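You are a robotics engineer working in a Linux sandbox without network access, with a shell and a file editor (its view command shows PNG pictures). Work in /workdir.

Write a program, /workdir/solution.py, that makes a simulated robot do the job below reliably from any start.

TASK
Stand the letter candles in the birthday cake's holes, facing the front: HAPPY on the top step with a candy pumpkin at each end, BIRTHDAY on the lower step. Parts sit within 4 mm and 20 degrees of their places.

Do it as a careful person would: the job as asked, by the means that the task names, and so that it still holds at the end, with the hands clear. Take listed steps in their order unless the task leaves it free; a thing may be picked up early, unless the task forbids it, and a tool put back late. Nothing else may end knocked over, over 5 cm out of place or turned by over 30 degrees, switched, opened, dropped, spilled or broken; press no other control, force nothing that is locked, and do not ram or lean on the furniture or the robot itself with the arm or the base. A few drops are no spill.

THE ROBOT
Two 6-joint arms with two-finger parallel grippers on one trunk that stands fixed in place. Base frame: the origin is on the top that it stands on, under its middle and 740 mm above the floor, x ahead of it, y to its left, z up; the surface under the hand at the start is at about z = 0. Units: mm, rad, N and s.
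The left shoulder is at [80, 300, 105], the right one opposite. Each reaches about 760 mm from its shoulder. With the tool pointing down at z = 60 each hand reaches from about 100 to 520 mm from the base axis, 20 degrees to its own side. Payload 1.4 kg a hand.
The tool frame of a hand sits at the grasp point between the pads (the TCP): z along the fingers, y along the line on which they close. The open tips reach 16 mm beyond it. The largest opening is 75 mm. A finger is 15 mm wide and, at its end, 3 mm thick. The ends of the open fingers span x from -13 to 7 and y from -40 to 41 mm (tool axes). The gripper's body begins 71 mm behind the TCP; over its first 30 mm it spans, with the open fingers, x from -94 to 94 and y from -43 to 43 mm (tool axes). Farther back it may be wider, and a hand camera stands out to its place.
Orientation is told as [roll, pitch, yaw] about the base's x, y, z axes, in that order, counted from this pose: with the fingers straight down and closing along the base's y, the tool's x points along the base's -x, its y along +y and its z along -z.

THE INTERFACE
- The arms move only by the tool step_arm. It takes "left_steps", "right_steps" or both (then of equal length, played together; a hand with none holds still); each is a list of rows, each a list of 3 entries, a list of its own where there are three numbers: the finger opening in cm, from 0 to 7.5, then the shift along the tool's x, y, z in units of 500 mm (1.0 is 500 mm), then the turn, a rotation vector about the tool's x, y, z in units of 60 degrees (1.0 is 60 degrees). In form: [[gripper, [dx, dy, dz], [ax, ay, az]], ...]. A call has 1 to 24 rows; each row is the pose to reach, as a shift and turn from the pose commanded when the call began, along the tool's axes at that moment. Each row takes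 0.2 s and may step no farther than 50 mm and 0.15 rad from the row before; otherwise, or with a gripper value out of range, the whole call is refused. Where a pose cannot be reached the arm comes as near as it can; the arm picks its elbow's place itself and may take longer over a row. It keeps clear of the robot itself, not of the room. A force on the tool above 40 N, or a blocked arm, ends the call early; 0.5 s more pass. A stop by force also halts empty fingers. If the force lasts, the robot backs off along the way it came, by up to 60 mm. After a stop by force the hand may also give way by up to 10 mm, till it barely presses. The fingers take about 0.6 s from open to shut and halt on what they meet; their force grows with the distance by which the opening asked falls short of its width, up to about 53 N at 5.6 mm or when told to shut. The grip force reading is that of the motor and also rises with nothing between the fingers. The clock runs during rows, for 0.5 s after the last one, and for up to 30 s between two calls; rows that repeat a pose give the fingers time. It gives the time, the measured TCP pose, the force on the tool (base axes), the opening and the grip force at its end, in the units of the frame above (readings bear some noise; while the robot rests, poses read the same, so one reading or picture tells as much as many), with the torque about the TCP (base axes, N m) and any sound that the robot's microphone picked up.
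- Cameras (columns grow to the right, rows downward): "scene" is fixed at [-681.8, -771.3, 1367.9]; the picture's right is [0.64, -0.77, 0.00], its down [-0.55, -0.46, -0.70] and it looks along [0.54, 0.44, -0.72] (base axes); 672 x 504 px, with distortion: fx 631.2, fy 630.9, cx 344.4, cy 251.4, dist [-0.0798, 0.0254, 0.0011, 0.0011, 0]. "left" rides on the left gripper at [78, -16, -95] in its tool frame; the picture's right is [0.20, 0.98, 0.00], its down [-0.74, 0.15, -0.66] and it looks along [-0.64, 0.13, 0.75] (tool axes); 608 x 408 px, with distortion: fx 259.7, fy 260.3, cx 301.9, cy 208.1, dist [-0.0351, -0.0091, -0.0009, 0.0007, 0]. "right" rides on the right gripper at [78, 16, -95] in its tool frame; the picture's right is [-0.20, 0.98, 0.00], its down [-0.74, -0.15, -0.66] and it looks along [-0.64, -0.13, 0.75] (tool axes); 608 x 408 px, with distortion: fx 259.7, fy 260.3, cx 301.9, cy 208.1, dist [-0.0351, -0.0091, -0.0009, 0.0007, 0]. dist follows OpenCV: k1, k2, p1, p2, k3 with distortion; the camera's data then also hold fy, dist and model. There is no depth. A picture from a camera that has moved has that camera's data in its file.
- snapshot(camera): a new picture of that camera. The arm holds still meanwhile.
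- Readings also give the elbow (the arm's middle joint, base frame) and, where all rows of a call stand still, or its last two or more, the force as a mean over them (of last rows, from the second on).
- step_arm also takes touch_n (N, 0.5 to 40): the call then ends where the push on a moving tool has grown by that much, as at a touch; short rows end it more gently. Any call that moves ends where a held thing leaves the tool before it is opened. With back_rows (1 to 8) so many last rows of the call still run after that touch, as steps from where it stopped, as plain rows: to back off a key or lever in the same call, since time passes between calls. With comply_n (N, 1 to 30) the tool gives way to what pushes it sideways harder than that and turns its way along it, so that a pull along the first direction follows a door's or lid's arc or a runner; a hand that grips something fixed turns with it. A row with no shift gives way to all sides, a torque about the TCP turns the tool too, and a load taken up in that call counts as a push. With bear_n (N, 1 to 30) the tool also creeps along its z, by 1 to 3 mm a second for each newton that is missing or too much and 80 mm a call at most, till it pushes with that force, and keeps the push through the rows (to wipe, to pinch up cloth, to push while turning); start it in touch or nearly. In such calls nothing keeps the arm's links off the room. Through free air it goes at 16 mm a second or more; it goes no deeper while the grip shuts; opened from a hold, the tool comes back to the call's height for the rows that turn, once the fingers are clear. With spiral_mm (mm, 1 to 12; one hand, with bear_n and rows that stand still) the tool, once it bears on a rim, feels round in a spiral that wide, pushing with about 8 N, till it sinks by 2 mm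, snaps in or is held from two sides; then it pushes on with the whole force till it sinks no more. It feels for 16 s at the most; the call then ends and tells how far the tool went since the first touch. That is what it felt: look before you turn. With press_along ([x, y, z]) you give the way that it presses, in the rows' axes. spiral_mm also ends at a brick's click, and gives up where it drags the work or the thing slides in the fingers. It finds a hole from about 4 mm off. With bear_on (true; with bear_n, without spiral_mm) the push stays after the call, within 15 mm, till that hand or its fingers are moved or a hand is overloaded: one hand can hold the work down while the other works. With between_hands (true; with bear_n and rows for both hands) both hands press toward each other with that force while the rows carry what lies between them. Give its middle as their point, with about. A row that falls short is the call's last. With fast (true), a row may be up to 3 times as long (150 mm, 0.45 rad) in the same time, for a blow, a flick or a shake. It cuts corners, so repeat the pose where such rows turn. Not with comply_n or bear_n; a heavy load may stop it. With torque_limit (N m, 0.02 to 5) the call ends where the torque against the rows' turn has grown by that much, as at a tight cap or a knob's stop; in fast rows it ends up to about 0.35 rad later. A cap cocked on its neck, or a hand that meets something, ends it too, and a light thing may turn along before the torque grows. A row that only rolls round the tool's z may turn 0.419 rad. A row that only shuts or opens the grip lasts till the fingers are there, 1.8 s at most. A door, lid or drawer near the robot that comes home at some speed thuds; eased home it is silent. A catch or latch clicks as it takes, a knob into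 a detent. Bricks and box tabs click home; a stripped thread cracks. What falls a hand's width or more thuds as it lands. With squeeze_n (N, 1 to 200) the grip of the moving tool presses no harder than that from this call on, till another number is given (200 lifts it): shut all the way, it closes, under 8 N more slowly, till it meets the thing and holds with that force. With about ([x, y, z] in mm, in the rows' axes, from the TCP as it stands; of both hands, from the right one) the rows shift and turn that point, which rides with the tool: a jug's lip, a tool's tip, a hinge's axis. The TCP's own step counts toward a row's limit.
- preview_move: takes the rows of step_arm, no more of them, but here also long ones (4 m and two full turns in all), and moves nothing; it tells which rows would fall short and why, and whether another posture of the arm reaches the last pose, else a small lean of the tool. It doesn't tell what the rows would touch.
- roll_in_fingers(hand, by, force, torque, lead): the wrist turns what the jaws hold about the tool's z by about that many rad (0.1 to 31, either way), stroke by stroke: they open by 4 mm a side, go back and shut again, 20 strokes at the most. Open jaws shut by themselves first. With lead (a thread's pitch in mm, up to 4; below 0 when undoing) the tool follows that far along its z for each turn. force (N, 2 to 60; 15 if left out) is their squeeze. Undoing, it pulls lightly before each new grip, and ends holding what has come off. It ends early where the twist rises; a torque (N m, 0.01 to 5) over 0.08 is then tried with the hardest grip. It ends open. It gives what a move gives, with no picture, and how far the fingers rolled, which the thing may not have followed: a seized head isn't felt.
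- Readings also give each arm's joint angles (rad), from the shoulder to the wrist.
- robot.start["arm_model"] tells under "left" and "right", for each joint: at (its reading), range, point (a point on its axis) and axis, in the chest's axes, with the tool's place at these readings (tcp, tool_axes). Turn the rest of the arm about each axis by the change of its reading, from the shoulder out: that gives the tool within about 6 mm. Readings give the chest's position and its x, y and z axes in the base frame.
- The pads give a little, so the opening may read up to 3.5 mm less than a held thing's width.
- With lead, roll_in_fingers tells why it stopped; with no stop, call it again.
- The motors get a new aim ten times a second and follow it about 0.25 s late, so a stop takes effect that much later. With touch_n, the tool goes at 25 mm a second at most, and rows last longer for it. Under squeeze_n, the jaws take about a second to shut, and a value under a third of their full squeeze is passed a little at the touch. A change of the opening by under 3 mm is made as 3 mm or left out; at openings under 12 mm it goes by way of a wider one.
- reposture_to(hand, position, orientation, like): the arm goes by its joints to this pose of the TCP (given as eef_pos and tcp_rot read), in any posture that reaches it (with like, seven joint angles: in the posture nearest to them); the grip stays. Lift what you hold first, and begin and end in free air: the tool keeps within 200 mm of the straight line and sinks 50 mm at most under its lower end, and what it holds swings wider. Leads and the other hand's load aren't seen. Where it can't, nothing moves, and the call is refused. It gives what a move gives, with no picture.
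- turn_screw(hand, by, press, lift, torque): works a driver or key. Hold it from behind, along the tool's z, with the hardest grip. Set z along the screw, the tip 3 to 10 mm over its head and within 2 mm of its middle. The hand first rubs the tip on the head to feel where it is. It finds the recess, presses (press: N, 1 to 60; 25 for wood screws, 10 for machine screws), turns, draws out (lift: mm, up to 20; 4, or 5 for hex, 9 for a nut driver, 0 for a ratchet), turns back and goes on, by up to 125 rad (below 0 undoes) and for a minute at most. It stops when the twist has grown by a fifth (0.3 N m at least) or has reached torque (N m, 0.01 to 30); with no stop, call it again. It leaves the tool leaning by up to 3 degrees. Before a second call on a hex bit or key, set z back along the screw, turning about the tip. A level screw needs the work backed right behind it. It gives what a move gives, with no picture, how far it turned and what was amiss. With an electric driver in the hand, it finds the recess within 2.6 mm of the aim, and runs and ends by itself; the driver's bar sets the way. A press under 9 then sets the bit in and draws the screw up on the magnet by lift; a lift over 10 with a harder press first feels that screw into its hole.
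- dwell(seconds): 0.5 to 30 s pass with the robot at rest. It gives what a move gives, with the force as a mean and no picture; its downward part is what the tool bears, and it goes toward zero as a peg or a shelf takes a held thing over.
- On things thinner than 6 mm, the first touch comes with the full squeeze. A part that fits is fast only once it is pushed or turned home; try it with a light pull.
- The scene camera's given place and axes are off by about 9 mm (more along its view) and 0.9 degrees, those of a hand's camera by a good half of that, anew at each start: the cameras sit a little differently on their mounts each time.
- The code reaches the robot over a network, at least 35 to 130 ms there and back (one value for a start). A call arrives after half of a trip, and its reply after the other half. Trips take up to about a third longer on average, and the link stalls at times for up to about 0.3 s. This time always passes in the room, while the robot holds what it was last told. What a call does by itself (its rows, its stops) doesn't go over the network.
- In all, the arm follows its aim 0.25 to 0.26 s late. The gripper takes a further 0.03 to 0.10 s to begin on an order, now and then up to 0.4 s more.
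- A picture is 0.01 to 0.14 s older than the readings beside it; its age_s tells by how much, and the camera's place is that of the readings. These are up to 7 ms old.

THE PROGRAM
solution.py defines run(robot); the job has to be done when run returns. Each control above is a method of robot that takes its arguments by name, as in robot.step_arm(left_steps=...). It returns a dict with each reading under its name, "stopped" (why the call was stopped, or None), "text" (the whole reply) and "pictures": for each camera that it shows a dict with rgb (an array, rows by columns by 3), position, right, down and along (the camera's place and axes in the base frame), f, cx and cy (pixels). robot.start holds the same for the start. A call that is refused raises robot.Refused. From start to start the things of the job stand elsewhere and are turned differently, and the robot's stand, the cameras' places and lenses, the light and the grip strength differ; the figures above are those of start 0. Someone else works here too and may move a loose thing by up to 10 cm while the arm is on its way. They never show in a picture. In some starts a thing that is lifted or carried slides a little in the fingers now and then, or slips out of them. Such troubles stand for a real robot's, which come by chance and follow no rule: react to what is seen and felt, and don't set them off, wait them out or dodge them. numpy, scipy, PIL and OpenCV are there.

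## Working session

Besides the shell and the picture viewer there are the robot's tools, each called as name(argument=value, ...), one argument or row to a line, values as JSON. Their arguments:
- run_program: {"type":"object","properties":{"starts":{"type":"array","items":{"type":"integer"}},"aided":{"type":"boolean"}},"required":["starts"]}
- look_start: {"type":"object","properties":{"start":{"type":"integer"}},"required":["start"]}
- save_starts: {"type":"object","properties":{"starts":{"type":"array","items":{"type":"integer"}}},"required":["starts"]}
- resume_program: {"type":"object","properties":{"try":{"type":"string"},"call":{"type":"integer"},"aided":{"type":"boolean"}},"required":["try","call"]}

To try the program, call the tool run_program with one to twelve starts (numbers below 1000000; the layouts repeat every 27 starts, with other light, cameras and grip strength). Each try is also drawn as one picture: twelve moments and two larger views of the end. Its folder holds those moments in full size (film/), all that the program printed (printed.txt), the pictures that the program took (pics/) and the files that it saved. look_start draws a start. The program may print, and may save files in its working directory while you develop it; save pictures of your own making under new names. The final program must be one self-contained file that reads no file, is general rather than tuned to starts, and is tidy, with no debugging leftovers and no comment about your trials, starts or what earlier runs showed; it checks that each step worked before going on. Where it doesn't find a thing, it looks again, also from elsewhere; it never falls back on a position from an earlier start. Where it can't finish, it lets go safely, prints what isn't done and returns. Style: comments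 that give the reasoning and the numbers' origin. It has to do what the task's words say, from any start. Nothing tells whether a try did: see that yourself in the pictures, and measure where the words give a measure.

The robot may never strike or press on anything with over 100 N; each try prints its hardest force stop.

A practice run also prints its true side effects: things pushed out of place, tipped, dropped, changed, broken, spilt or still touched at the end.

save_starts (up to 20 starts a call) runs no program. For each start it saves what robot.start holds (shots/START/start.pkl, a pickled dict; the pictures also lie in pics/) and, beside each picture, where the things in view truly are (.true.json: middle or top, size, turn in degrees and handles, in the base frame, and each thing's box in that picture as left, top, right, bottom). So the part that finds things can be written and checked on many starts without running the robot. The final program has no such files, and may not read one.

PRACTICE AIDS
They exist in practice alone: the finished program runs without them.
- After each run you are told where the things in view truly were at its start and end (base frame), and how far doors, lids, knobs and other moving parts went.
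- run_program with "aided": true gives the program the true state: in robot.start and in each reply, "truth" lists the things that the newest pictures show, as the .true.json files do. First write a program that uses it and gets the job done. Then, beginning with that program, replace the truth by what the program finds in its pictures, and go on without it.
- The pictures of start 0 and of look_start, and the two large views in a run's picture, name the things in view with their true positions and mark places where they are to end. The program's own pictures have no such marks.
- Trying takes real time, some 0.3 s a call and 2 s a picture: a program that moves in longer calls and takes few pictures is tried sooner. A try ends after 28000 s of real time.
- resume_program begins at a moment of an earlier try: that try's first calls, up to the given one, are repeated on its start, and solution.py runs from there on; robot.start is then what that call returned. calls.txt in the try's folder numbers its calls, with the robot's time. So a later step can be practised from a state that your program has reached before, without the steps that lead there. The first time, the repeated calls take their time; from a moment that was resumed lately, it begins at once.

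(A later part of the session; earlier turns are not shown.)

```bash
cd /workdir; cat src/10_geom.py src/20_solid.py src/30_picture.py
```

```text
"""Stands HAPPY, two candy pumpkins and BIRTHDAY in the holes of a birthday cake.

A spike has 2.4 mm of play in its hole, while the arms truly stand millimetres and degrees from
where they are read. So all fine positioning goes by the cameras on the hands:

1. Survey. Both hands look over the table and fit models of the cake, the two blocks and the
   parts on them to the edges in the pictures. Every sighting also calibrates the arms.
2. Plan. For each hole in turn, an arm and a grip are chosen that serve at both ends. Where there
   are none, the part is stood in a free hole on the way and taken anew.
3. Take. The part is looked at twice on the way down, and gripped by its faces.
4. Put. The carrying hand's camera sees the spike edge on and the other hand's sees it from the
   front. It goes down in steps, each checked by both, and the part is let go just over its seat.
5. Check. Each part has to show in its hole when it is put there, and again at the end.

A step that fails raises Trouble. The arms then withdraw, look again and plan anew.
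Units are mm, rad, N and s.
"""

import collections
import contextlib
import copy
import functools
import itertools
import math

import cv2
import numpy as np
from scipy import ndimage
from scipy.spatial import ConvexHull

# --------------------------------------------------------------------------------------
# Poses: 4 x 4 matrices, mm and rad
# --------------------------------------------------------------------------------------

DOWN = np.diag([-1.0, 1.0, -1.0])  # tool axes at roll = pitch = yaw = 0
DEG = math.pi / 180


def rot(v):
    return cv2.Rodrigues(np.asarray(v, float))[0]


def rotvec(R):
    sine = 0.5 * np.array([R[2, 1] - R[1, 2], R[0, 2] - R[2, 0], R[1, 0] - R[0, 1]])
    if np.trace(R) > 2.99:  # OpenCV rounds very small turns to nothing
        return sine * (1 + sine @ sine / 6)
    return cv2.Rodrigues(np.ascontiguousarray(R))[0].ravel()


def pose(R=None, p=(0, 0, 0)):
    T = np.eye(4)
    if R is not None:
        T[:3, :3] = R
    T[:3, 3] = p
    return T


def upright(x, y, yaw, z=0.0):
    return pose(rot([0, 0, yaw]), (x, y, z))


def inv(T):
    return pose(T[:3, :3].T, -T[:3, :3].T @ T[:3, 3])


def apply(T, P):
    return np.asarray(P, float) @ T[:3, :3].T + T[:3, 3]


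def nudge(x):
    """The small motion given as six numbers: shift, then rotation vector."""
    return pose(rot(x[3:]), x[:3])


def six(T):
    """A pose as six numbers: the reverse of nudge."""
    return np.r_[T[:3, 3], rotvec(T[:3, :3])]


def apart(A, B):
    """How far two poses differ, with a degree counted as a millimetre."""
    return np.linalg.norm(six(inv(A) @ B) / np.repeat([1, DEG], 3))


def steps(A, B, mm, rad):
    """Poses from A on to B, in equal steps of at most mm and rad."""
    way = six(inv(A) @ B)
    count = math.ceil(max(np.linalg.norm(way[:3]) / mm, np.linalg.norm(way[3:]) / rad, 1))
    return [A @ nudge(way * (k + 1) / count) for k in range(count)]


def skew(v):
    return np.array([[0, -v[2], v[1]], [v[2], 0, -v[0]], [-v[1], v[0], 0]])


def adjoint(T):
    """Carries small motions (six numbers) from the frame T to its parent frame."""
    A = np.zeros((6, 6))
    A[:3, :3] = A[3:, 3:] = T[:3, :3]
    A[:3, 3:] = skew(T[:3, 3]) @ T[:3, :3]
    return A


def raised(T, dz):
    return pose(p=(0, 0, dz)) @ T


def yaw_of(T):
    return math.atan2(T[1, 0], T[0, 0])


def wrap(a):
    return (a + math.pi) % (2 * math.pi) - math.pi


def level(T):
    """The same place and yaw, standing on the table."""
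    return upright(T[0, 3], T[1, 3], yaw_of(T))


def read_pose(reply, hand):
    """The tool's pose as a reply gives it."""
    roll, pitch, yaw = reply[hand + "_tcp_rot"]
    R = rot([0, 0, yaw]) @ rot([0, pitch, 0]) @ rot([roll, 0, 0]) @ DOWN
    return pose(R, reply[hand + "_eef_pos"])


class Kinematics:
    """Closed form for the arm in arm_model: a turret, three parallel pitch joints, and a
    sideways and a rolling wrist joint whose axes meet in the point called the wrist."""

    def __init__(self, model, chest):
        used = [0, 1, 3, 4, 5, 6]  # the third of the seven listed joints is a dummy
        point = np.array(model["point"])[used] + chest
        axis = np.array(model["axis"])[used]
        self.base = point[0, :2]
        self.offset = np.linalg.norm(point[1, :2] - self.base)
        self.height = point[1, 2]
        self.upper = np.linalg.norm(point[2] - point[1])
        self.fore = np.linalg.norm(point[3] - point[2])
        wrist = point[5] + axis[5] * ((point[4] - point[5]) @ axis[5])
        self.drop = np.linalg.norm(wrist - point[3])
        u, _, vt = np.linalg.svd(np.array(model["tool_axes"]).T)
        tool = pose(u @ vt, np.array(model["tcp"]) + chest)
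        self.wrist = apply(inv(tool), wrist) * [1, 0, 1]
        # The angles here count about +z, +y, +y, +y, +x, +z of the unturned arm; the
        # model's ranges are carried over to them.
        here = self.angles(tool)
        sense = np.sign(np.sum(axis * self.chain(here)[2], axis=1))
        room = np.array(model["range"])[used] - np.array(model["at"])[used, None]
        self.low, self.high = np.sort(here[:, None] + sense[:, None] * room, axis=1).T

    def angles(self, T):
        """Joint angles for a tool pose, elbow up; None beyond the arm's length."""
        wrist = apply(T, self.wrist)
        dx, dy = wrist[:2] - self.base
        M = rot([0, 0, -math.atan2(dy, dx)]) @ T[:3, :3] @ DOWN
        return self.posture(wrist, math.atan2(M[0, 2], M[2, 2]),
                            -math.asin(max(-1, min(1, M[1, 2]))), math.atan2(M[1, 0], M[1, 1]))

    def posture(self, wrist, pitch, sideways, roll):
        dx, dy = wrist[:2] - self.base
        r = math.hypot(dx, dy) - self.offset + self.drop * math.sin(pitch)
        z = wrist[2] - self.height + self.drop * math.cos(pitch)
        c = (r * r + z * z - self.upper ** 2 - self.fore ** 2) / (2 * self.upper * self.fore)
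        if abs(c) >= 1:
            return None
        elbow = math.acos(c)
        shoulder = math.atan2(r, z) - math.atan2(self.fore * math.sin(elbow), self.upper + self.fore * c)
        return np.array([math.atan2(dy, dx), shoulder, elbow, pitch - shoulder - elbow, sideways, roll])

    def between(self, a, b, count):
        """Postures from a to b that take the wrist along a straight line."""
        ends = [np.r_[self.chain(q)[1][-1], q[1:4].sum(), q[4:]] for q in (a, b)]
        path = []
        for t in np.linspace(0, 1, count):
            x = (1 - t) * ends[0] + t * ends[1]
            q = self.posture(x[:3], *x[3:])
            path.append(np.clip((1 - t) * a + t * b if q is None else q,
                                np.minimum(self.low + 0.1, np.minimum(a, b)),
                                np.maximum(self.high - 0.1, np.maximum(a, b))))

    def chain(self, q):
        """The tool pose, and a point on each joint's axis with that axis."""
        turret = rot([0, 0, q[0]])
        out, side, up = turret.T
        pitch = q[1] + q[2] + q[3]
        base = np.r_[self.base, 0]
        shoulder = base + self.offset * out + self.height * up
        elbow = shoulder + self.upper * (math.sin(q[1]) * out + math.cos(q[1]) * up)
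        bend = elbow + self.fore * (math.sin(q[1] + q[2]) * out + math.cos(q[1] + q[2]) * up)
        wrist = bend - self.drop * (math.sin(pitch) * out + math.cos(pitch) * up)
        R4 = turret @ rot([0, pitch, 0])
        R5 = R4 @ rot([q[4], 0, 0])
        R = R5 @ rot([0, 0, q[5]]) @ DOWN
        return (pose(R, wrist - R @ self.wrist), np.array([base, shoulder, elbow, bend, wrist, wrist]),
                np.array([up, side, side, side, R4[:, 0], R5[:, 2]]))

    def tool(self, q):
        return self.chain(q)[0]

    def radius(self, q):
        """Of the wrist from the turret's axis. Near that axis the turret can't follow the tool."""
        upper, fore, hand = np.sin(np.cumsum(q[1:4]))
        return self.offset + self.upper * upper + self.fore * fore - self.drop * hand

    def spare(self, q):
        """How far the posture is from a joint's end, the stretched elbow or the turret's axis, in rad."""
        if q is None:
            return -1.0
        return min((q - self.low).min(), (self.high - q).min(), 0.4 * (q[2] - 0.25), (self.radius(q) - 50) / 300)


# --------------------------------------------------------------------------------------
# Convex solids: they give outlines to look for, hide things, and stand in the way
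# --------------------------------------------------------------------------------------

class Shape:
    """A union of convex solids, each given by points that it spans. step is the spacing of
    the points on its edges."""

    def __init__(self, solids, step):
        hulls = [ConvexHull(np.asarray(points, float)) for points in solids]
        self.solids = [hull.points[hull.vertices] for hull in hulls]
        planes = [np.unique(hull.equations.round(4), axis=0) for hull in hulls]
        most = max(map(len, planes))
        self.planes = np.array([np.resize(rows, (most, 4)) for rows in planes])
        edges = np.array([row for hull in hulls for row in self.edge_points(hull, step)])
        self.edges = edges[self.distance(edges[:, 0]) > -0.05]
        self.points = np.concatenate(self.solids + [self.edges[:, 0]])

    @staticmethod
    def edge_points(hull, step):
        """Gives: a point on an edge, the edge's direction, and the normals of its two faces."""
        for face, others in enumerate(hull.neighbors):
            for k, other in enumerate(others):
                first, second = hull.equations[[face, other], :3]
                if other > face and first @ second < 0.9999:
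                    a, b = hull.points[np.delete(hull.simplices[face], k)]
                    length = np.linalg.norm(b - a)
                    count = max(1, round(length / step))
                    for i in range(count):
                        yield a + (b - a) * (i + 0.5) / count, (b - a) / length, first, second

    def distance(self, P):
        """Distance of points from the shape: below 0 inside, a little short off its edges."""
        return (self.planes[..., :3] @ P.T + self.planes[..., 3:]).max(axis=1).min(axis=0)

    def crossed(self, eye, P, grow=0.0):
        """Which of the lines from eye to the points P pass through the shape."""
        start = (self.planes[..., :3] @ eye + self.planes[..., 3] - grow)[..., None]
        rate = self.planes[..., :3] @ (P - eye).T
        rate[np.abs(rate) < 1e-9] = 1e-9
        at = -start / rate
        enter = np.where(rate < 0, at, 0).max(axis=1)
        leave = np.where(rate > 0, at, 1).min(axis=1)
        return (np.maximum(enter, 0) < np.minimum(leave, 1)).any(axis=0)

    def creases(self, eye):
        """All edges that are turned toward eye: (points, along, outward)."""
        P, along, first, second = self.edges.transpose(1, 0, 2)
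        shown = np.maximum(np.sum((eye - P) * first, axis=1), np.sum((eye - P) * second, axis=1)) > 0
        return P[shown], along[shown], (first + second)[shown]

    def outline(self, eye, clear):
        """The outline as seen from eye, where at least clear mm of background show beside it."""
        P, along, first, second = self.edges.transpose(1, 0, 2)
        rim = np.sum((eye - P) * first, axis=1) * np.sum((eye - P) * second, axis=1) < 0
        P, along, outward = P[rim], along[rim], (first + second)[rim]
        across = np.cross(along, P - eye)
        across *= (np.sign(np.sum(across * outward, axis=1)) / np.linalg.norm(across, axis=1))[:, None]
        covered = np.zeros(len(P), bool)
        for offset in (0.1, clear):
            covered |= self.crossed(eye, eye + 3 * (P + offset * across - eye))
        return P[~covered], along[~covered], across[~covered]


def box(xs, ys, zs):
    """All points with these coordinates."""
    return np.array([(x, y, z) for x in xs for y in ys for z in zs], float)


def circle(count):
    a = np.arange(count) * 2 * math.pi / count
    return np.c_[np.cos(a), np.sin(a), np.zeros(count)]


def turned(profile, count):
    """The solid with these (radius, height) round the z axis."""
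    return np.concatenate([radius * circle(count) + (0, 0, z) for radius, z in profile])


def slab(half_x, y0, y1, radius, zs):
    """A box with rounded upright edges."""
    rim = radius * circle(8)
    centres = [(x, y, z) for x in (radius - half_x, half_x - radius) for y in (y0 + radius, y1 - radius) for z in zs]
    return np.concatenate([rim + centre for centre in centres])


def border(half_x, y0, y1, radius, z, step):
    """Points round a level rectangle with rounded corners: (points, along, outward)."""
    points, outward = [], []
    centres = np.array([(half_x - radius, y1 - radius, z), (radius - half_x, y1 - radius, z),
                        (radius - half_x, y0 + radius, z), (half_x - radius, y0 + radius, z)])
    for k, centre in enumerate(centres):
        outward.append(circle(8)[2 * k + 1])
        points.append(centre + radius * outward[-1])
        side, run = circle(4)[(k + 1) % 4], centres[(k + 1) % 4] - centre
        count = round(np.linalg.norm(run) / step)
        outward += [side] * count
        points += [centre + radius * side + run * (i + 0.5) / count for i in range(count)]
    return np.array(points), np.cross((0, 0, 1), outward), np.array(outward)


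def hidden(eye, P, things, grow=0.0):
    """Which points are hidden from eye by things, given as (pose, shape)."""
    out = np.zeros(len(P), bool)
    for T, thing in things:
        back = inv(T)
        out |= thing.crossed(apply(back, eye), apply(back, P), grow)
    return out


# --------------------------------------------------------------------------------------
# Pictures, and fitting the pose of a known shape to their edges
# --------------------------------------------------------------------------------------

# Colours as log(red/green), log(blue/green) and log(green), the first two counted from
# the gripper's grey: their middle and their scatter, measured on the things themselves.
COLOURS = {
    "grey": ((0.00, 0.02, 5.1), (0.06, 0.06, 0.45)),
    "dark": ((0.00, 0.00, 3.6), (0.08, 0.08, 0.45)),
    "cream": ((0.02, -0.14, 5.3), (0.06, 0.06, 0.30)),
    "wood": ((0.21, -0.33, 4.85), (0.07, 0.07, 0.33)),
    "stripe": ((0.42, -0.50, 4.0), (0.08, 0.10, 0.30)),
    "gold": ((0.24, -0.82, 4.75), (0.09, 0.16, 0.35)),
    "orange": ((0.61, -1.05, 4.6), (0.12, 0.25, 0.38)),
    "yellow": ((0.25, -1.60, 4.9), (0.10, 0.40, 0.35)),
    "brown": ((0.36, -0.28, 4.15), (0.08, 0.09, 0.33)),
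    "red": ((1.00, -0.22, 3.9), (0.20, 0.13, 0.38)),
    "pink": ((0.62, 0.31, 4.45), (0.13, 0.10, 0.38)),
    "purple": ((0.44, 0.67, 4.1), (0.12, 0.16, 0.38)),
    "blue": ((-0.38, 0.46, 4.4), (0.15, 0.12, 0.38)),
    "teal": ((-0.80, -0.02, 4.65), (0.25, 0.12, 0.38)),
    "green": ((-0.66, -0.61, 4.55), (0.22, 0.14, 0.42)),
}


def chroma(rgb):
    """Colours in the form of COLOURS; the ratios stay the same in light and shade."""
    light = np.log(rgb + 8)  # the 8 keeps the grain of dark pixels from swinging the ratios
    return np.stack([light[..., 0] - light[..., 1], light[..., 2] - light[..., 1], light[..., 1]], -1)


class Picture:
    """A camera's picture with its lens model. Points are given in the camera's frame."""
    def __init__(self, data):
        self.rgb = np.asarray(data["rgb"], np.float32)
        self.size = np.array(self.rgb.shape[1::-1])
        self.focal = np.array([data["f"], data["fy"]])
        self.centre = np.array([data["cx"], data["cy"]])
        self.dist = np.array(data["dist"], float)
        u, _, vt = np.linalg.svd(np.array([data["right"], data["down"], data["along"]]).T)
        self.read = pose(u @ vt, data["position"])  # where the robot takes the camera to be
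        # The colour cast shows on the gripper's grey body, in the middle of the picture's lower edge.
        self.cast = np.median(chroma(self.rgb[-70:, 200:-200]), axis=(0, 1))[:2]

    @property
    @functools.lru_cache(maxsize=4)  # they take 18 MB, and at most four pictures are compared at a time
    def features(self):
        """For each colour, how likely each pixel is to be of it."""
        colour = chroma(cv2.GaussianBlur(self.rgb, (0, 0), 0.6))
        colour[..., :2] -= self.cast
        odds = {}
        for name, (middle, scatter) in COLOURS.items():
            off = cv2.transform(colour, np.c_[np.eye(3), -np.array(middle)] / np.array(scatter)[:, None])
            odds[name] = (1 + cv2.transform(off * off, np.ones((1, 3))) / 4) ** -3
        total = sum(odds.values())
        features = {name: value / total for name, value in odds.items()}
        features["brown"] += features["stripe"]  # the T, in its shades, spans both
        features["timber"] = features["wood"] + features["brown"]  # wood, lit or shaded
        features["shade"] = -0.8 * colour[..., 2]
        features["ring"] = 0.8 * (colour[..., 0] - colour[..., 1] - colour[..., 2])
        return features

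    def grain(self):
        """The direction of any edge, light to dark or dark to light, as the cosine and sine of twice
        its normal's angle. It fades off the edge's middle, and at steps as low as the noise (0.02)."""
        dy, dx = np.gradient(chroma(cv2.GaussianBlur(self.rgb, (0, 0), 0.7)) * np.float32((2, 2, 1)), axis=(0, 1))
        xx, yy, xy = ((a * b).sum(axis=-1) for a, b in ((dx, dx), (dy, dy), (dx, dy)))
        return np.dstack([xx - yy, 2 * xy]) / (ndimage.maximum_filter(xx + yy, 3)[..., None] + 0.02 ** 2)

    def normals(self, T, P, along, outward):
        """Of edge points: their pixels, their motion, and the way across each edge, outward."""
        uv, J = self.motion(T, P)
        across = np.einsum("nij,nj->ni", J[..., :3], along)[:, ::-1] * (1, -1)
        sense = np.sign(np.einsum("ni,nij,nj->n", across, J[..., :3], outward))
        return uv, J, across * (sense / (np.linalg.norm(across, axis=1) + 1e-9))[:, None]

    def px(self, P):
        """Pixels of points given in the camera's frame."""
        xy = P[..., :2] / np.maximum(P[..., 2:], 1e-3)
        x, y = xy[..., 0], xy[..., 1]
        r = np.minimum(x * x + y * y, 3.0)  # the lens model folds back beyond the picture's corners
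        k1, k2, p1, p2, k3 = self.dist
        gain = 1 + r * (k1 + r * (k2 + r * k3))
        bent = np.stack([x * gain + 2 * p1 * x * y + p2 * (r + 2 * x * x),
                         y * gain + 2 * p2 * x * y + p1 * (r + 2 * y * y)], -1)
        return bent * self.focal + self.centre

    def rays(self, uv):
        xy = (np.asarray(uv, float) - self.centre) / self.focal
        for _ in range(8):
            xy = xy + (uv - self.px(np.c_[xy, np.ones(len(xy))])) / self.focal
        return np.c_[xy, np.ones(len(xy))]

    def shows(self, P, margin=4):
        uv = self.px(P)
        return (P[..., 2] > 20) & np.all((uv > margin) & (uv < self.size - margin), axis=-1)

    def motion(self, T, P):
        """How the pixels of a thing's points P move with a small motion of the thing."""
        uv = self.px(apply(T, P))
        shifts = np.stack([self.px(apply(T, P + 0.01 * e)) - uv for e in np.eye(3)], -1) / 0.01
        return uv, np.concatenate([shifts, np.cross(P[:, None], shifts)], -1)


def sample(image, uv):
    """The image at a table of pixels (rows x columns x 2)."""
    return cv2.remap(image, uv.astype(np.float32), None, cv2.INTER_LINEAR, borderMode=cv2.BORDER_REPLICATE)


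def find_edges(picture, uv, across, feature, reach):
    """Looks from each pixel uv up to reach pixels along and against across for the place
    where the feature falls. Gives how far off that place is, and the height of the fall."""
    s = np.arange(-reach - 3, reach + 3.01, 0.5)
    line = uv[:, None] + s[:, None] * across[:, None]
    beside = across[:, None, ::-1] * (1, -1)
    colours, value = (sum(sample(image, line + k * beside) for k in (-1, 0, 1)) / 3
                      for image in (picture.rgb, picture.features[feature]))
    fall = -5 * ndimage.gaussian_filter1d(value, 2, axis=1, order=1)
    fall[:, :5] = fall[:, -5:] = -1
    i, k = np.arange(len(uv)), (fall * np.exp(-0.4 * (s / reach) ** 2)).argmax(axis=1)
    height = fall[i, k]
    # A feature is not linear in the light, so it would shift a blurred edge. The exact
    # place is the steepest point of the mix between the colours on the two sides.
    contrast = colours[i, np.maximum(k - 5, 0)] - colours[i, np.minimum(k + 5, len(s) - 1)]
    fall = -ndimage.gaussian_filter1d(np.einsum("nsc,nc->ns", colours, contrast), 1.4, axis=1, order=1)
    near = np.abs(np.arange(len(s)) - k[:, None]) <= 3
    k = np.where(near, fall, -np.inf).argmax(axis=1).clip(1, len(s) - 2)
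    before, top, after = fall[i, k - 1], fall[i, k], fall[i, k + 1]
    return s[k] + 0.25 * np.clip((before - after) / (before - 2 * top + after - 1e-9), -2, 2), height


class Fit:
    """The pose T of a thing in the camera's frame, from a guess with the covariance spread.

    edges(T) lists what shows at the pose T, in the thing's frame, as groups of: points on
    edges, their directions, the way out of the thing, and a feature that falls that way.
    info and pull are what the picture alone says: its cost is x'(info)x - 2(pull)'x for a
    small motion x of T. seen counts the edge points in view, met those found in place."""

    def __init__(self, picture, guess, spread, edges):
        self.T, self.info, self.pull = guess, np.zeros((6, 6)), np.zeros(6)
        self.seen = self.met = 0
        self.prior, self.moved = np.linalg.inv(spread), np.zeros(6)
        reach, last_rounds = None, 2
        while last_rounds:
            groups = self.in_view(picture, edges)
            if not groups:
                self.seen = self.met = 0
                return
            J = np.concatenate([group[0] for group in groups])
            if reach is None:
                reach = np.clip(2.5 * np.sqrt(np.percentile(np.sum(J @ spread * J, axis=1), 80)), 3, 26)
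            found = [find_edges(picture, *group[1:], reach) for group in groups]
            offset, height = (np.concatenate(column) for column in zip(*found))
            self.improve(guess, J, offset, np.clip(height / 0.2 - 0.5, 0, 1), reach / 5)
            last_rounds -= reach == 3
            reach = max(3, 0.6 * reach)

    def in_view(self, picture, edges):
        groups = []
        for P, along, outward, feature in edges(self.T):
            keep = picture.shows(apply(self.T, P))
            if keep.any():
                uv, J, across = picture.normals(self.T, P[keep], along[keep], outward[keep])
                groups.append((np.einsum("ni,nij->nj", across, J), uv, across, feature))
        return groups

    def improve(self, guess, J, offset, sure, tolerance):
        """A robust least-squares step; the tolerance (pixels) narrows as it goes."""
        step = np.zeros(6)
        for slack in (4, 2, 1.5, 1, 1):
            weight = sure / (1 + ((offset - J @ step) / (slack * tolerance)) ** 2) ** 2 / tolerance ** 2
            self.info = J.T @ (J * weight[:, None])
            step = np.linalg.solve(self.info + self.prior, J.T @ (weight * offset) - self.prior @ self.moved)
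        self.T = self.T @ nudge(step)
        self.moved = six(inv(guess) @ self.T)
        self.left = offset - J @ step
        self.pull = J.T @ (weight * self.left)
        self.hits = (sure > 0.3) & (np.abs(self.left) < 0.8)
        self.seen, self.met = len(offset), int(self.hits.sum())

    @property
    def share(self):
        return self.met / max(self.seen, 1)

    @property
    def merit(self):
        return 2 * self.met - self.seen

    @property
    def spread(self):
        return np.linalg.inv(self.info + self.prior)
```

```bash
cd /workdir; cat src/40_models.py src/60_arm.py src/70_world.py
```

```text
# --------------------------------------------------------------------------------------
# The shapes of the things, measured in close pictures. Each stands at z = 0 with its
# x along its rows of holes (the way the words read) and its y toward its back.
# --------------------------------------------------------------------------------------

UP = np.array([0.0, 0.0, 1.0])


def select(group, keep):
    """Some of the points of a group of edges (see Fit)."""
    return tuple(column[keep] for column in group[:3]) + group[3:]


def facing(eye, P, outward):
    """The cosine between each outward direction and the way to eye."""
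    return np.sum((eye - P) * outward, axis=1) / np.linalg.norm(eye - P, axis=1)


def plate_outline(eye, rim, foot):
    """The outline of a plate: its top edge on the far sides, its foot on the near ones."""
    P, along, outward = rim
    P = P.copy()
    P[facing(eye, P, outward) > 0, 2] = foot
    return P, along, outward


def rings(holes, radius):
    """Edge points on a level circle round each hole."""
    outward = np.tile(circle(8), (len(holes), 1))
    return np.repeat(holes, 8, axis=0) + radius * outward, np.cross(UP, outward), outward


class Cake:
    """Two steps on a gold board: seven holes in the top one, eight in the lower one."""
    name = "cake"
    turn = 2 * math.pi  # the turn after which it looks the same
    height = 153.0  # with candles on it
    seat = 4.0  # its holes are 18 mm deep, so a part's foot rests that far above the icing
    holes = np.array([(34 * (i - 3), 42, 104) for i in range(7)]
                     + [(34 * (i - 3.5), -44, 58) for i in range(8)], float)
    tiers = Shape([slab(130, 5, 79, 12, (58, 104)), slab(147.5, -90, 90, 12, (6, 58))], 1000)
    shape = Shape(tiers.solids + [box((-160, 160), (-105, 105), (0, 6.5))], 15)
    stripes = [border(130, 5, 79, 12, 84.3, 8), border(147.5, -90, 90, 12, 38, 8)]  # their upper edges
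    board = border(159.8, -104.7, 104.7, 4, 6.7, 10)
    # For the search: colour, height, (half length, front, back) of an area, and its weight
    areas = [("gold", 6, (160, -105, 105), 3), ("gold", 6, (140, -85, 85), -3), ("gold", 6, (185, -130, 130), -1),
             ("stripe", 24, (156, -99, 99), 3), ("stripe", 24, (138, -81, 81), -3),
             ("stripe", 72, (139, -4, 88), 3), ("stripe", 72, (121, 14, 70), -3),
             ("cream", 104, (130, 5, 79), 0.4), ("cream", 58, (147, -90, 0), 0.4)]

    @classmethod
    def edges(cls, eye, free):
        groups = []
        for P, along, outward in cls.stripes:
            least = np.clip(np.linalg.norm(eye - P, axis=1) / 600, 0.15, 0.3)  # flatter, a stripe is too thin
            groups.append(select((P, along, np.tile(UP, (len(P), 1)), "stripe"), facing(eye, P, outward) > least))
        board = plate_outline(eye, cls.board, 1.3)
        groups.append(select(board + ("gold",), ~cls.tiers.crossed(eye, board[0], 3)))
        ring = rings(cls.holes[free], 5.4)
        groups.append(select(ring + ("ring",), ~cls.tiers.crossed(eye, ring[0] + 4 * UP, 3)))
        return groups


class Block:
    """A wooden block, in whose eight holes the parts are supplied."""
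    name = "block"
    turn = math.pi
    height, seat = 73.0, 0.0
    holes = np.array([(x, y, 28) for y in (-40, 40) for x in (-84, -28, 28, 84)], float)
    shape = Shape([slab(120, -75, 75, 8, (0, 28))], 15)
    rim = border(120, -74.8, 74.8, 8.3, 28, 7)
    areas = [("wood", 14, (124, -79, 79), 2.5), ("wood", 14, (155, -110, 110), -1.5)]

    @classmethod
    def edges(cls, eye, free):
        return [plate_outline(eye, cls.rim, 0) + ("timber",),
                rings(cls.holes[free], 2.75) + ("shade",)]


def bowl(top, bottom, straight, widest):
    """The middle line of a letter's round part, from its stem and back to it."""
    a = np.linspace(0, math.pi, 7)
    arc = np.c_[straight + (widest - straight) * np.sin(a), (top + bottom + (top - bottom) * np.cos(a)) / 2]
    return [(-8.8, top), *arc, (-8.8, bottom)]


def stroke(a, b):
    """A stroke of a letter: 4.4 mm wide with round ends, 9 mm thick, cut off by the foot."""
    a, b = np.array(a, float), np.array(b, float)
    along = (b - a) / np.linalg.norm(b - a)
    rim = 2.2 * circle(8)[:, :2] @ np.array([along, (-along[1], along[0])])
    return [(x, y, max(z, 4)) for x, z in np.r_[a + rim, b + rim] for y in (-4.5, 4.5)]


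SPIKE = 22.0  # its length under each part
MOUTH = 2.4  # how far from a hole's middle its tip still goes in without touching
TIP = np.array([0.0, 0.0, -SPIKE])
POINT = Shape([np.r_[turned([(1.5, 0), (1.5, 4 - SPIKE)], 8), turned([(0.4, -SPIKE)], 8)]], 1.5)
FOOT = Shape([box((-11, 11), (-4.5, 4.5), (0, 4))], 1.5)
CARRIED = Shape([np.r_[box((-12, 12), (-8, 8), (0, 40)), [TIP]]], 1000)  # about the room that any part takes


class Letter:
    """A candle, given by the lines that its strokes follow. Its origin is the middle of its foot."""
    thickness = 9.0
    middle = np.array([0.0, 0.0, 21.0])  # where the pads take it
    pale = [POINT, FOOT]
    bulk = Shape([box((-11, 11), (-4.5, 4.5), (0, 40)), box((-9, 9), (-0.5, 0.5), (40, 45))], 12)  # with wicks

    def __init__(self, name, colour, symmetric, *lines):
        self.name, self.symmetric = name, symmetric
        self.pieces = [(Shape([stroke(a, b) for line in lines for a, b in zip(line, line[1:])], 1.7), colour)]


class Pumpkin:
    """Round, so it has no front."""
    name, symmetric = "pumpkin", True
    thickness = 26.0
    middle = np.array([0.0, 0.0, 11.5])
    pale = [POINT]
    bulk = Shape([turned([(8, 0), (13.5, 6), (13.5, 15), (3, 27)], 8)], 30)
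    body = turned([(r, 10.6 + side * z) for side in (1, -1)
                   for r, z in ((13, 1.8), (12.3, 5), (10.7, 7.6), (8.2, 9.4), (4, 10.6))], 20)
    pieces = [(Shape([body], 2), "orange"), (Shape([turned([(2.5, 21), (1.8, 27)], 8)], 1.5), "green")]


STEM = [(-8.8, 4), (-8.8, 37.8)]
KINDS = {kind.name: kind for kind in (
    Letter("H", "red", True, STEM, [(8.8, 4), (8.8, 37.8)], [(-8.8, 22.3), (8.8, 22.3)]),
    Letter("A", "blue", True, [(-8.8, 4), (0, 37.8), (8.8, 4)], [(-5, 18), (5, 18)]),
    Letter("P", "green", False, STEM, bowl(37.8, 21, 1, 8.8)),
    Letter("Y", "purple", True, [(0, 4), (0, 22)], [(-8.8, 37.8), (0, 22), (8.8, 37.8)]),
    Letter("B", "pink", False, STEM, bowl(37.8, 23, 0, 6.8), bowl(23, 7, 1.5, 8.8)),
    Letter("I", "teal", True, [(0, 7), (0, 37.8)], [(-5, 7), (5, 7)], [(-5, 37.8), (5, 37.8)]),
    Letter("R", "yellow", False, STEM, bowl(37.8, 22, 1, 8.4), [(-0.5, 22), (8.8, 4)]),
    Letter("T", "brown", True, [(0, 4), (0, 37.8)], [(-8.8, 37.8), (8.8, 37.8)]),
    Letter("D", "orange", False, STEM, bowl(37.8, 7, -2, 8.8)),
    Pumpkin)}

# What belongs in each of the cake's holes, and the order that the card behind it shows:
# HAPPY, the pumpkins, BIRTHDAY.
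WANTED = ["pumpkin", *"HAPPY", "pumpkin", *"BIRTHDAY"]
ORDER = [1, 2, 3, 4, 5, 0, 6, *range(7, 15)]


@functools.cache
def gripper(opening):
    """The fingers and their carriage in the tool frame. A finger is a pyramid with an upright
    face toward the camera and a back that slants away at 43 degrees."""
    tip = [(6, 0, 16.3), (6, 2.9, 16.1), (-4.5, 0, 16.4), (-4.5, 1.5, 16.1)]
    kink = [(6, 0, -10.7), (6, 7.7, -10.7), (-30, 0, -10.7), (-30, 3, -10.7)]
    root = [(x, y, z) for x in (6, -63) for y in (0, 24) for z in (-48, -71) if (x, y, z) != (-63, 24, -48)]
    fingers = [[(x, side * (opening / 2 + y), z) for x, y, z in corners]
               for side in (1, -1) for corners in (tip + kink, kink + root)]
    return Shape(fingers + [box((-94, 6), (-43, 43), (-101, -62))], 1000)


@functools.cache
def hand(opening, side):
    """The same with the camera (a 28 mm cube on a stalk) and the wrist's motors."""
    camera = box((59, 97), (-16 * side - 16, -16 * side + 16), (-114, -76))
    stalk = np.r_[camera[::2], box((0, 0), (-10, 10), (-160, -130))]
    return Shape(gripper(opening).solids + [camera, stalk, box((-84, 0), (-40, 40), (-200, -101))], 40)


@functools.cache
def limb(length):
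    """A link of an arm along z, with the motors at its ends."""
    return Shape([turned([(30, -45), (52, -20), (52, length + 20), (30, length + 45)], 8)], 40)


def finger_edges(opening):
    """Points on the fingers' outlines in the tool frame: (points, along, outward, feature)."""
    lines = [((6, 2.93, 16.09), (6, 7.68, -10.69), (0, 1, 0), 8),
             ((6, 7.68, -10.69), (6, 23.02, -47.42), (0, 1, 0), 10),
             ((-4.49, 0, 16.39), (-18.45, 0.24, 1.81), (0, -1, 0), 8),
             ((-18.45, 0.24, 1.81), (-48.25, 2.35, -31.1), (0, -1, 0), 8),
             ((6, 0.4, 16.09), (6, 1.9, 16.09), (0, 0, 1), 3),
             ((4.5, 0.1, 16.13), (-3.5, 0.1, 16.36), (0, 0, 1), 4)]
    rows = []
    for a, b, outward, count in lines:
        a, run = np.add(a, (0, opening / 2, 0)), np.subtract(b, a)
        for side in (1, -1):
            rows += [np.array([a + t * run, run, outward]) * (1, side, 1) for t in np.linspace(0.1, 0.9, count)]
    return (*np.array(rows).transpose(1, 0, 2), "shade")


# --------------------------------------------------------------------------------------
# An arm: moving it, and what is known of its errors
# --------------------------------------------------------------------------------------

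SQUEEZE = 20  # N: some hundred times a candle's weight
MOST_LEAD = np.repeat([10, 2.5 * DEG], 3)  # twice what friction holds back


class Trouble(Exception):
    """A step did not work, or something is not as the plan took it to be."""


class Arm:
    """Poses are those at which the tool truly stands, as far as its errors are known, except read and aim."""
    def __init__(self, robot, name):
        self.robot, self.name = robot, name
        self.kin = Kinematics(robot.start["arm_model"][name], np.array(robot.start["chest position"]))
        self.side = 1 if name == "left" else -1
        self.bias = np.eye(4)  # from its readings to the tool poses that its pictures tell
        self.note(robot.start)
        self.given_mount = inv(self.read) @ Picture(robot.start["pictures"][name]).read
        self.errors = np.zeros(15)  # offsets of six joints and of the camera, and three joints' sag
        self.opening = self.width
        self.aim = self.read  # the commanded pose
        self.lead = np.zeros(6)  # how far the command runs ahead of where the tool is to be
        self.held = self.hold = None  # the part in its fingers, and how it sits there
        self.other = None  # the second arm
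        self.casts = []

    def note(self, reply):
        self.read = read_pose(reply, self.name) @ self.bias
        self.width = reply[self.name + "_width"]
        self.joints = list(reply[self.name + "_joint angles"])
        self.push = reply[self.name + "_force"][2]  # upward, on the tool

    @property
    def mount(self):
        return self.given_mount @ nudge(self.errors[6:12])

    @staticmethod
    def loads(q):
        """The weight's lever on the shoulder, the elbow and the wrist's bend, each about 1."""
        upper, fore, hand = np.sin(np.cumsum(q[1:4]))
        return np.array([upper + 0.7 * fore - 0.3 * hand, fore - 0.5 * hand, -hand])

    def offsets(self, q):
        return self.errors[:6] + np.r_[0, self.errors[12:] * self.loads(q), 0, 0]

    def true_angles(self):
        q = self.kin.angles(self.read)
        return q + self.offsets(q)

    def tool(self):
        return self.kin.tool(self.true_angles())

    def as_read(self, q):
        """The readings at which the joints truly stand at q."""
        return q - self.offsets(q - self.offsets(q))

    def spare(self, T):
        """The room that the joints have left at a tool pose; their ends go by their readings."""
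        q = self.kin.angles(T)
        return -1.0 if q is None else self.kin.spare(q - self.offsets(q))

    def reach(self, T):
        """The joint angles for a tool pose that has to be reached."""
        if self.spare(T) < -0.02:
            raise Trouble(f"the {self.name} arm can't reach")
        return self.kin.angles(T)

    def body(self, q):
        """The upper arm, the forearm, the hand and its load in a posture, as (pose, shape)."""
        tool, points, axes = self.kin.chain(q)
        solids = []
        for a, b in zip(points[1:3], points[2:4]):
            length = np.linalg.norm(b - a)
            along = (b - a) / length
            solids.append((pose(np.c_[np.cross(axes[1], along), axes[1], along], a), limb(round(length))))
        solids.append((tool, hand(round(self.opening), self.side)))
        return solids + [(tool @ part.local, CARRIED) for part in [self.held] if part]

    def send(self, poses, rest=0, **options):
        """Commands a row for each pose (more where they are far apart), and rest more that stand still."""
        poses = [T for A, B in zip([self.aim] + poses, poses) for T in steps(A, B, 45, 0.14)] + [poses[-1]] * rest
        for first in range(0, len(poses), 24):
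            shifts = [six(inv(self.aim) @ T) for T in poses[first:first + 24]]
            rows = [[min(self.opening / 10, 7.5), (x[:3] / 500).tolist(), (x[3:] / (60 * DEG)).tolist()]
                    for x in shifts]
            try:
                reply = self.robot.step_arm(**{self.name + "_steps": rows}, **options)
            except self.robot.Refused as refusal:
                raise Trouble(f"a move of the {self.name} arm was refused: {refusal}") from refusal
            self.note(reply)
            self.aim = end = self.aim @ nudge(shifts[-1])
            if reply["stopped"] or "out of reach" in reply["text"]:
                self.anchor()
                if reply["stopped"] or apart(self.read, end) > 12:  # friction alone leaves nearly that much
                    raise Trouble(f"the {self.name} arm was stopped: {reply['stopped'] or 'out of reach'}")
            if self.held and not self.grips(self.held.kind):
                raise Trouble(f"the {self.held.kind.name} has slipped out of the fingers")

    def grips(self, kind):
        return -4 < self.width - kind.thickness < 3  # the pads give a little

    def follow(self, path):
        """Goes along a finely spaced list of postures, in rows of up to 35 mm and 0.11 rad."""
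        poses = [self.kin.tool(self.as_read(q)) for q in path]
        rows = [self.aim]
        for here, ahead in zip(poses, poses[1:]):
            step = six(inv(rows[-1]) @ ahead)
            if np.linalg.norm(step[:3]) > 35 or np.linalg.norm(step[3:]) > 0.11:
                rows.append(here)
        self.lead = np.zeros(6)
        self.send(rows[1:] + poses[-1:], rest=2)

    def steer(self, goal, point, tolerance, tries=4):
        """Goes straight to a pose nearby. Friction leaves the tool some millimetres off, so a share
        of what is missing is added to the command until a point of the tool is within tolerance."""
        wanted = self.kin.tool(self.as_read(self.reach(goal))) @ pose(p=point)
        for _ in range(tries):
            command = pose(rot(self.lead[3:]) @ wanted[:3, :3], wanted[:3, 3] + self.lead[:3]) @ pose(p=-point)
            self.send(steps(self.aim, command, 12, 0.07), rest=1)
            got = self.read @ pose(p=point)
            miss = np.r_[wanted[:3, 3] - got[:3, 3], rotvec(wanted[:3, :3] @ got[:3, :3].T)]
            self.lead += miss * np.repeat([0.6, 0.4], 3)  # higher gains overshoot where a joint breaks loose
            self.lead = np.clip(self.lead, -MOST_LEAD, MOST_LEAD)
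            if np.linalg.norm(miss[:2]) < tolerance and abs(miss[2]) < tolerance + 1:
                break
        DBG("steer", miss[:3])

    def fingers(self, opening):
        self.opening = opening
        self.send([self.aim], rest=1, squeeze_n=SQUEEZE)

    def anchor(self):
        """Rows count from the commanded pose, which is never reported: this sets it anew."""
        R = self.read[:3, :3] @ DOWN
        turn = [math.atan2(R[2, 1], R[2, 2]), -math.asin(R[2, 0]), math.atan2(R[1, 0], R[0, 0])]
        self.aim, self.lead = self.read, np.zeros(6)
        with contextlib.suppress(self.robot.Refused):  # then the reading is the best guess
            self.note(self.robot.reposture_to(hand=self.name, position=self.read[:3, 3].tolist(),
                                              orientation=turn, like=self.joints))

    def look(self):
        view = View(self, self.robot.snapshot(camera=self.name)["pictures"][self.name])
        # given_mount bears the noise of one reading, up to 1 mm. A running mean takes that out.
        change = nudge(six(inv(self.read) @ view.read @ inv(self.given_mount)) / min(len(self.casts), 10))
        self.bias, self.read = self.bias @ change, self.read @ change
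        return view


class View(Picture):
    """A picture from a hand, with the arm's posture and the things that were found in it."""

    def __init__(self, arm, data):
        super().__init__(data)
        self.arm, self.opening = arm, round(min(arm.width, 75))
        self.angles = arm.kin.angles(self.read @ inv(arm.given_mount))
        self.other_arm = arm.other.body(arm.other.true_angles())
        self.found = {}
        arm.casts.append(self.cast)
        self.cast = np.median(arm.casts[:5], axis=0)  # in later, closer views the gripper mirrors the things

    @property
    def camera(self):
        return self.arm.kin.tool(self.angles + self.arm.offsets(self.angles)) @ self.arm.mount

    def pose_of(self, thing):
        return self.found[thing].T if thing in self.found else inv(self.camera) @ thing.pose

    def silhouette(self, T, shape, corner, size):
        """Draws a shape into the part of the picture with that corner and size."""
        mask = np.zeros(4 * size[::-1], np.float32)  # four times as fine, as OpenCV fills a little wide
        for solid in shape.solids:
            uv = np.round(4 * (self.px(apply(T, solid)) - corner) + 1.5).astype(np.int32)
            cv2.fillConvexPoly(mask, cv2.convexHull(uv), 1.0)
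        return cv2.resize(mask, tuple(size), interpolation=cv2.INTER_AREA)


# --------------------------------------------------------------------------------------
# What is where. The arms' readings are off by degrees, so the offsets of their joints and
# cameras are worked out together with the places of the things, from all sightings so far.
# --------------------------------------------------------------------------------------

def spread_of(*sigmas):
    """The covariance of independent errors with these standard deviations."""
    return np.diag(np.square(sigmas))


class Thing:
    """The cake or a block. Each time it is found moved, it gets a new place."""

    def __init__(self, model):
        self.model = model
        self.place = None  # x, y, yaw
        self.inspected = False  # whether the parts on it have been looked for

    @property
    def pose(self):
        return upright(*self.place)

    def seat(self, hole, yaw=0.0):
        """The pose, in this thing's frame, of a part that stands in a hole."""
        return pose(rot([0, 0, yaw]), self.model.holes[hole] + self.model.seat * UP)


class Part:
    """A candle or a pumpkin. local is its pose in the frame of what it stands on or, while it is
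    held, of the tool."""

    def __init__(self, kind, on, local):
        self.kind, self.on, self.local = kind, on, local

    @property
    def pose(self):
        return self.on.pose @ self.local

    @property
    def hole(self):
        """The hole that it stands in, if any."""
        off = np.linalg.norm(self.on.model.holes + self.on.model.seat * UP - self.local[:3, 3], axis=1)
        return int(off.argmin()) if off.min() < 5 else None


class World:
    """The things, the parts, and the sightings from which their places follow."""
    # Standard deviations of an arm's errors (see Arm.errors), from the robot's description
    ERRORS = np.r_[[2.2 * DEG] * 6, [4.5] * 3, [0.35 * DEG] * 3, [1.0 * DEG] * 3]

    def __init__(self, arms):
        self.arms = arms
        arms[0].other, arms[1].other = arms[::-1]
        self.places, self.sightings = [], []
        self.cake, self.blocks, self.parts = Thing(Cake), [], []
        self.failed = []  # the tool poses that were aimed at when something went wrong
        self.slips = collections.Counter()  # for each (thing, kind) that was taken and lost
        self.spread = np.diag(np.tile(self.ERRORS, len(arms)) ** 2)

    @property
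    def things(self):
        return [thing for thing in [self.cake] + self.blocks if thing.place is not None]

    @property
    def missing(self):
        """The names of the parts that have not been found."""
        return list(collections.Counter(WANTED) - collections.Counter(part.kind.name for part in self.parts))

    def is_free(self, thing, spot, without=None):
        return all(np.linalg.norm(spot - part.local[:3, 3]) > 20
                   for part in self.parts if part.on is thing and part is not without)

    def free_holes(self, thing, without=None):
        return [i for i, hole in enumerate(thing.model.holes) if self.is_free(thing, hole, without)]

    def predict(self, arm, angles, place):
        """A thing's pose in an arm's camera (of the tool, without place), how it depends on
        the unknowns, and the covariance that play in the joints and the fit add to it."""
        count = len(self.ERRORS)
        J = np.zeros((6, count * len(self.arms) + 3 * len(self.places)))
        own = J[:, count * self.arms.index(arm):]
        tool, points, axes = arm.kin.chain(angles + arm.offsets(angles))
        where = tool if place is None else upright(*place)
        T = inv(tool @ arm.mount) @ where
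        own[:, 6:12] = -adjoint(inv(T))
        if place is not None:
            own[:, :6] = -adjoint(inv(where)) @ np.c_[np.cross(points, axes), axes].T
            own[:, 12:15] = own[:, 1:4] * arm.loads(angles)
            column = count * len(self.arms) + 3 * [p is place for p in self.places].index(True)
            J[:2, column:column + 2], J[5, column + 2] = where[:2, :2].T, 1
        play = own[:, :12] * np.r_[[0.12 * DEG] * 6, [0.4] * 3, [0.08 * DEG] * 3]
        return T, J, play @ play.T

    def record(self, view, place, fit):
        """Adds a sighting and solves for all the unknowns again (Gauss-Newton)."""
        self.sightings.append((view.arm, view.angles, place, fit))
        count = len(self.ERRORS)
        for _ in range(5):
            now = np.concatenate([arm.errors for arm in self.arms] + [np.zeros(3)] * len(self.places))
            sigma = np.concatenate([self.ERRORS] * len(self.arms) + [(100, 100, 1)] * len(self.places))
            A, b = np.diag(sigma ** -2.0), -now / sigma ** 2
            for arm, angles, where, seen in self.sightings:
                T, J, play = self.predict(arm, angles, where)
                soften = np.linalg.inv(np.eye(6) + seen.info @ play)
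                A += J.T @ soften @ seen.info @ J
                b += J.T @ soften @ (seen.pull - seen.info @ six(inv(seen.T) @ T))
            self.spread = np.linalg.inv(A)
            step = self.spread @ b
            for i, arm in enumerate(self.arms):
                arm.errors += step[count * i:count * (i + 1)]
            for where, change in zip(self.places, step[count * len(self.arms):].reshape(-1, 3)):
                where += change
            if np.abs(step / sigma).max() < 0.05:
                break

    def new_place(self, T, sigma=100.0):
        self.places.append(np.array([T[0, 3], T[1, 3], yaw_of(T)]))
        self.spread = np.pad(self.spread, (0, 3))
        self.spread[-3:, -3:] = spread_of(sigma, sigma, sigma / 100)
        return self.places[-1]

    def expect(self, view, place):
        T, J, play = self.predict(view.arm, view.angles, place)
        return T, J @ self.spread @ J.T + play
```

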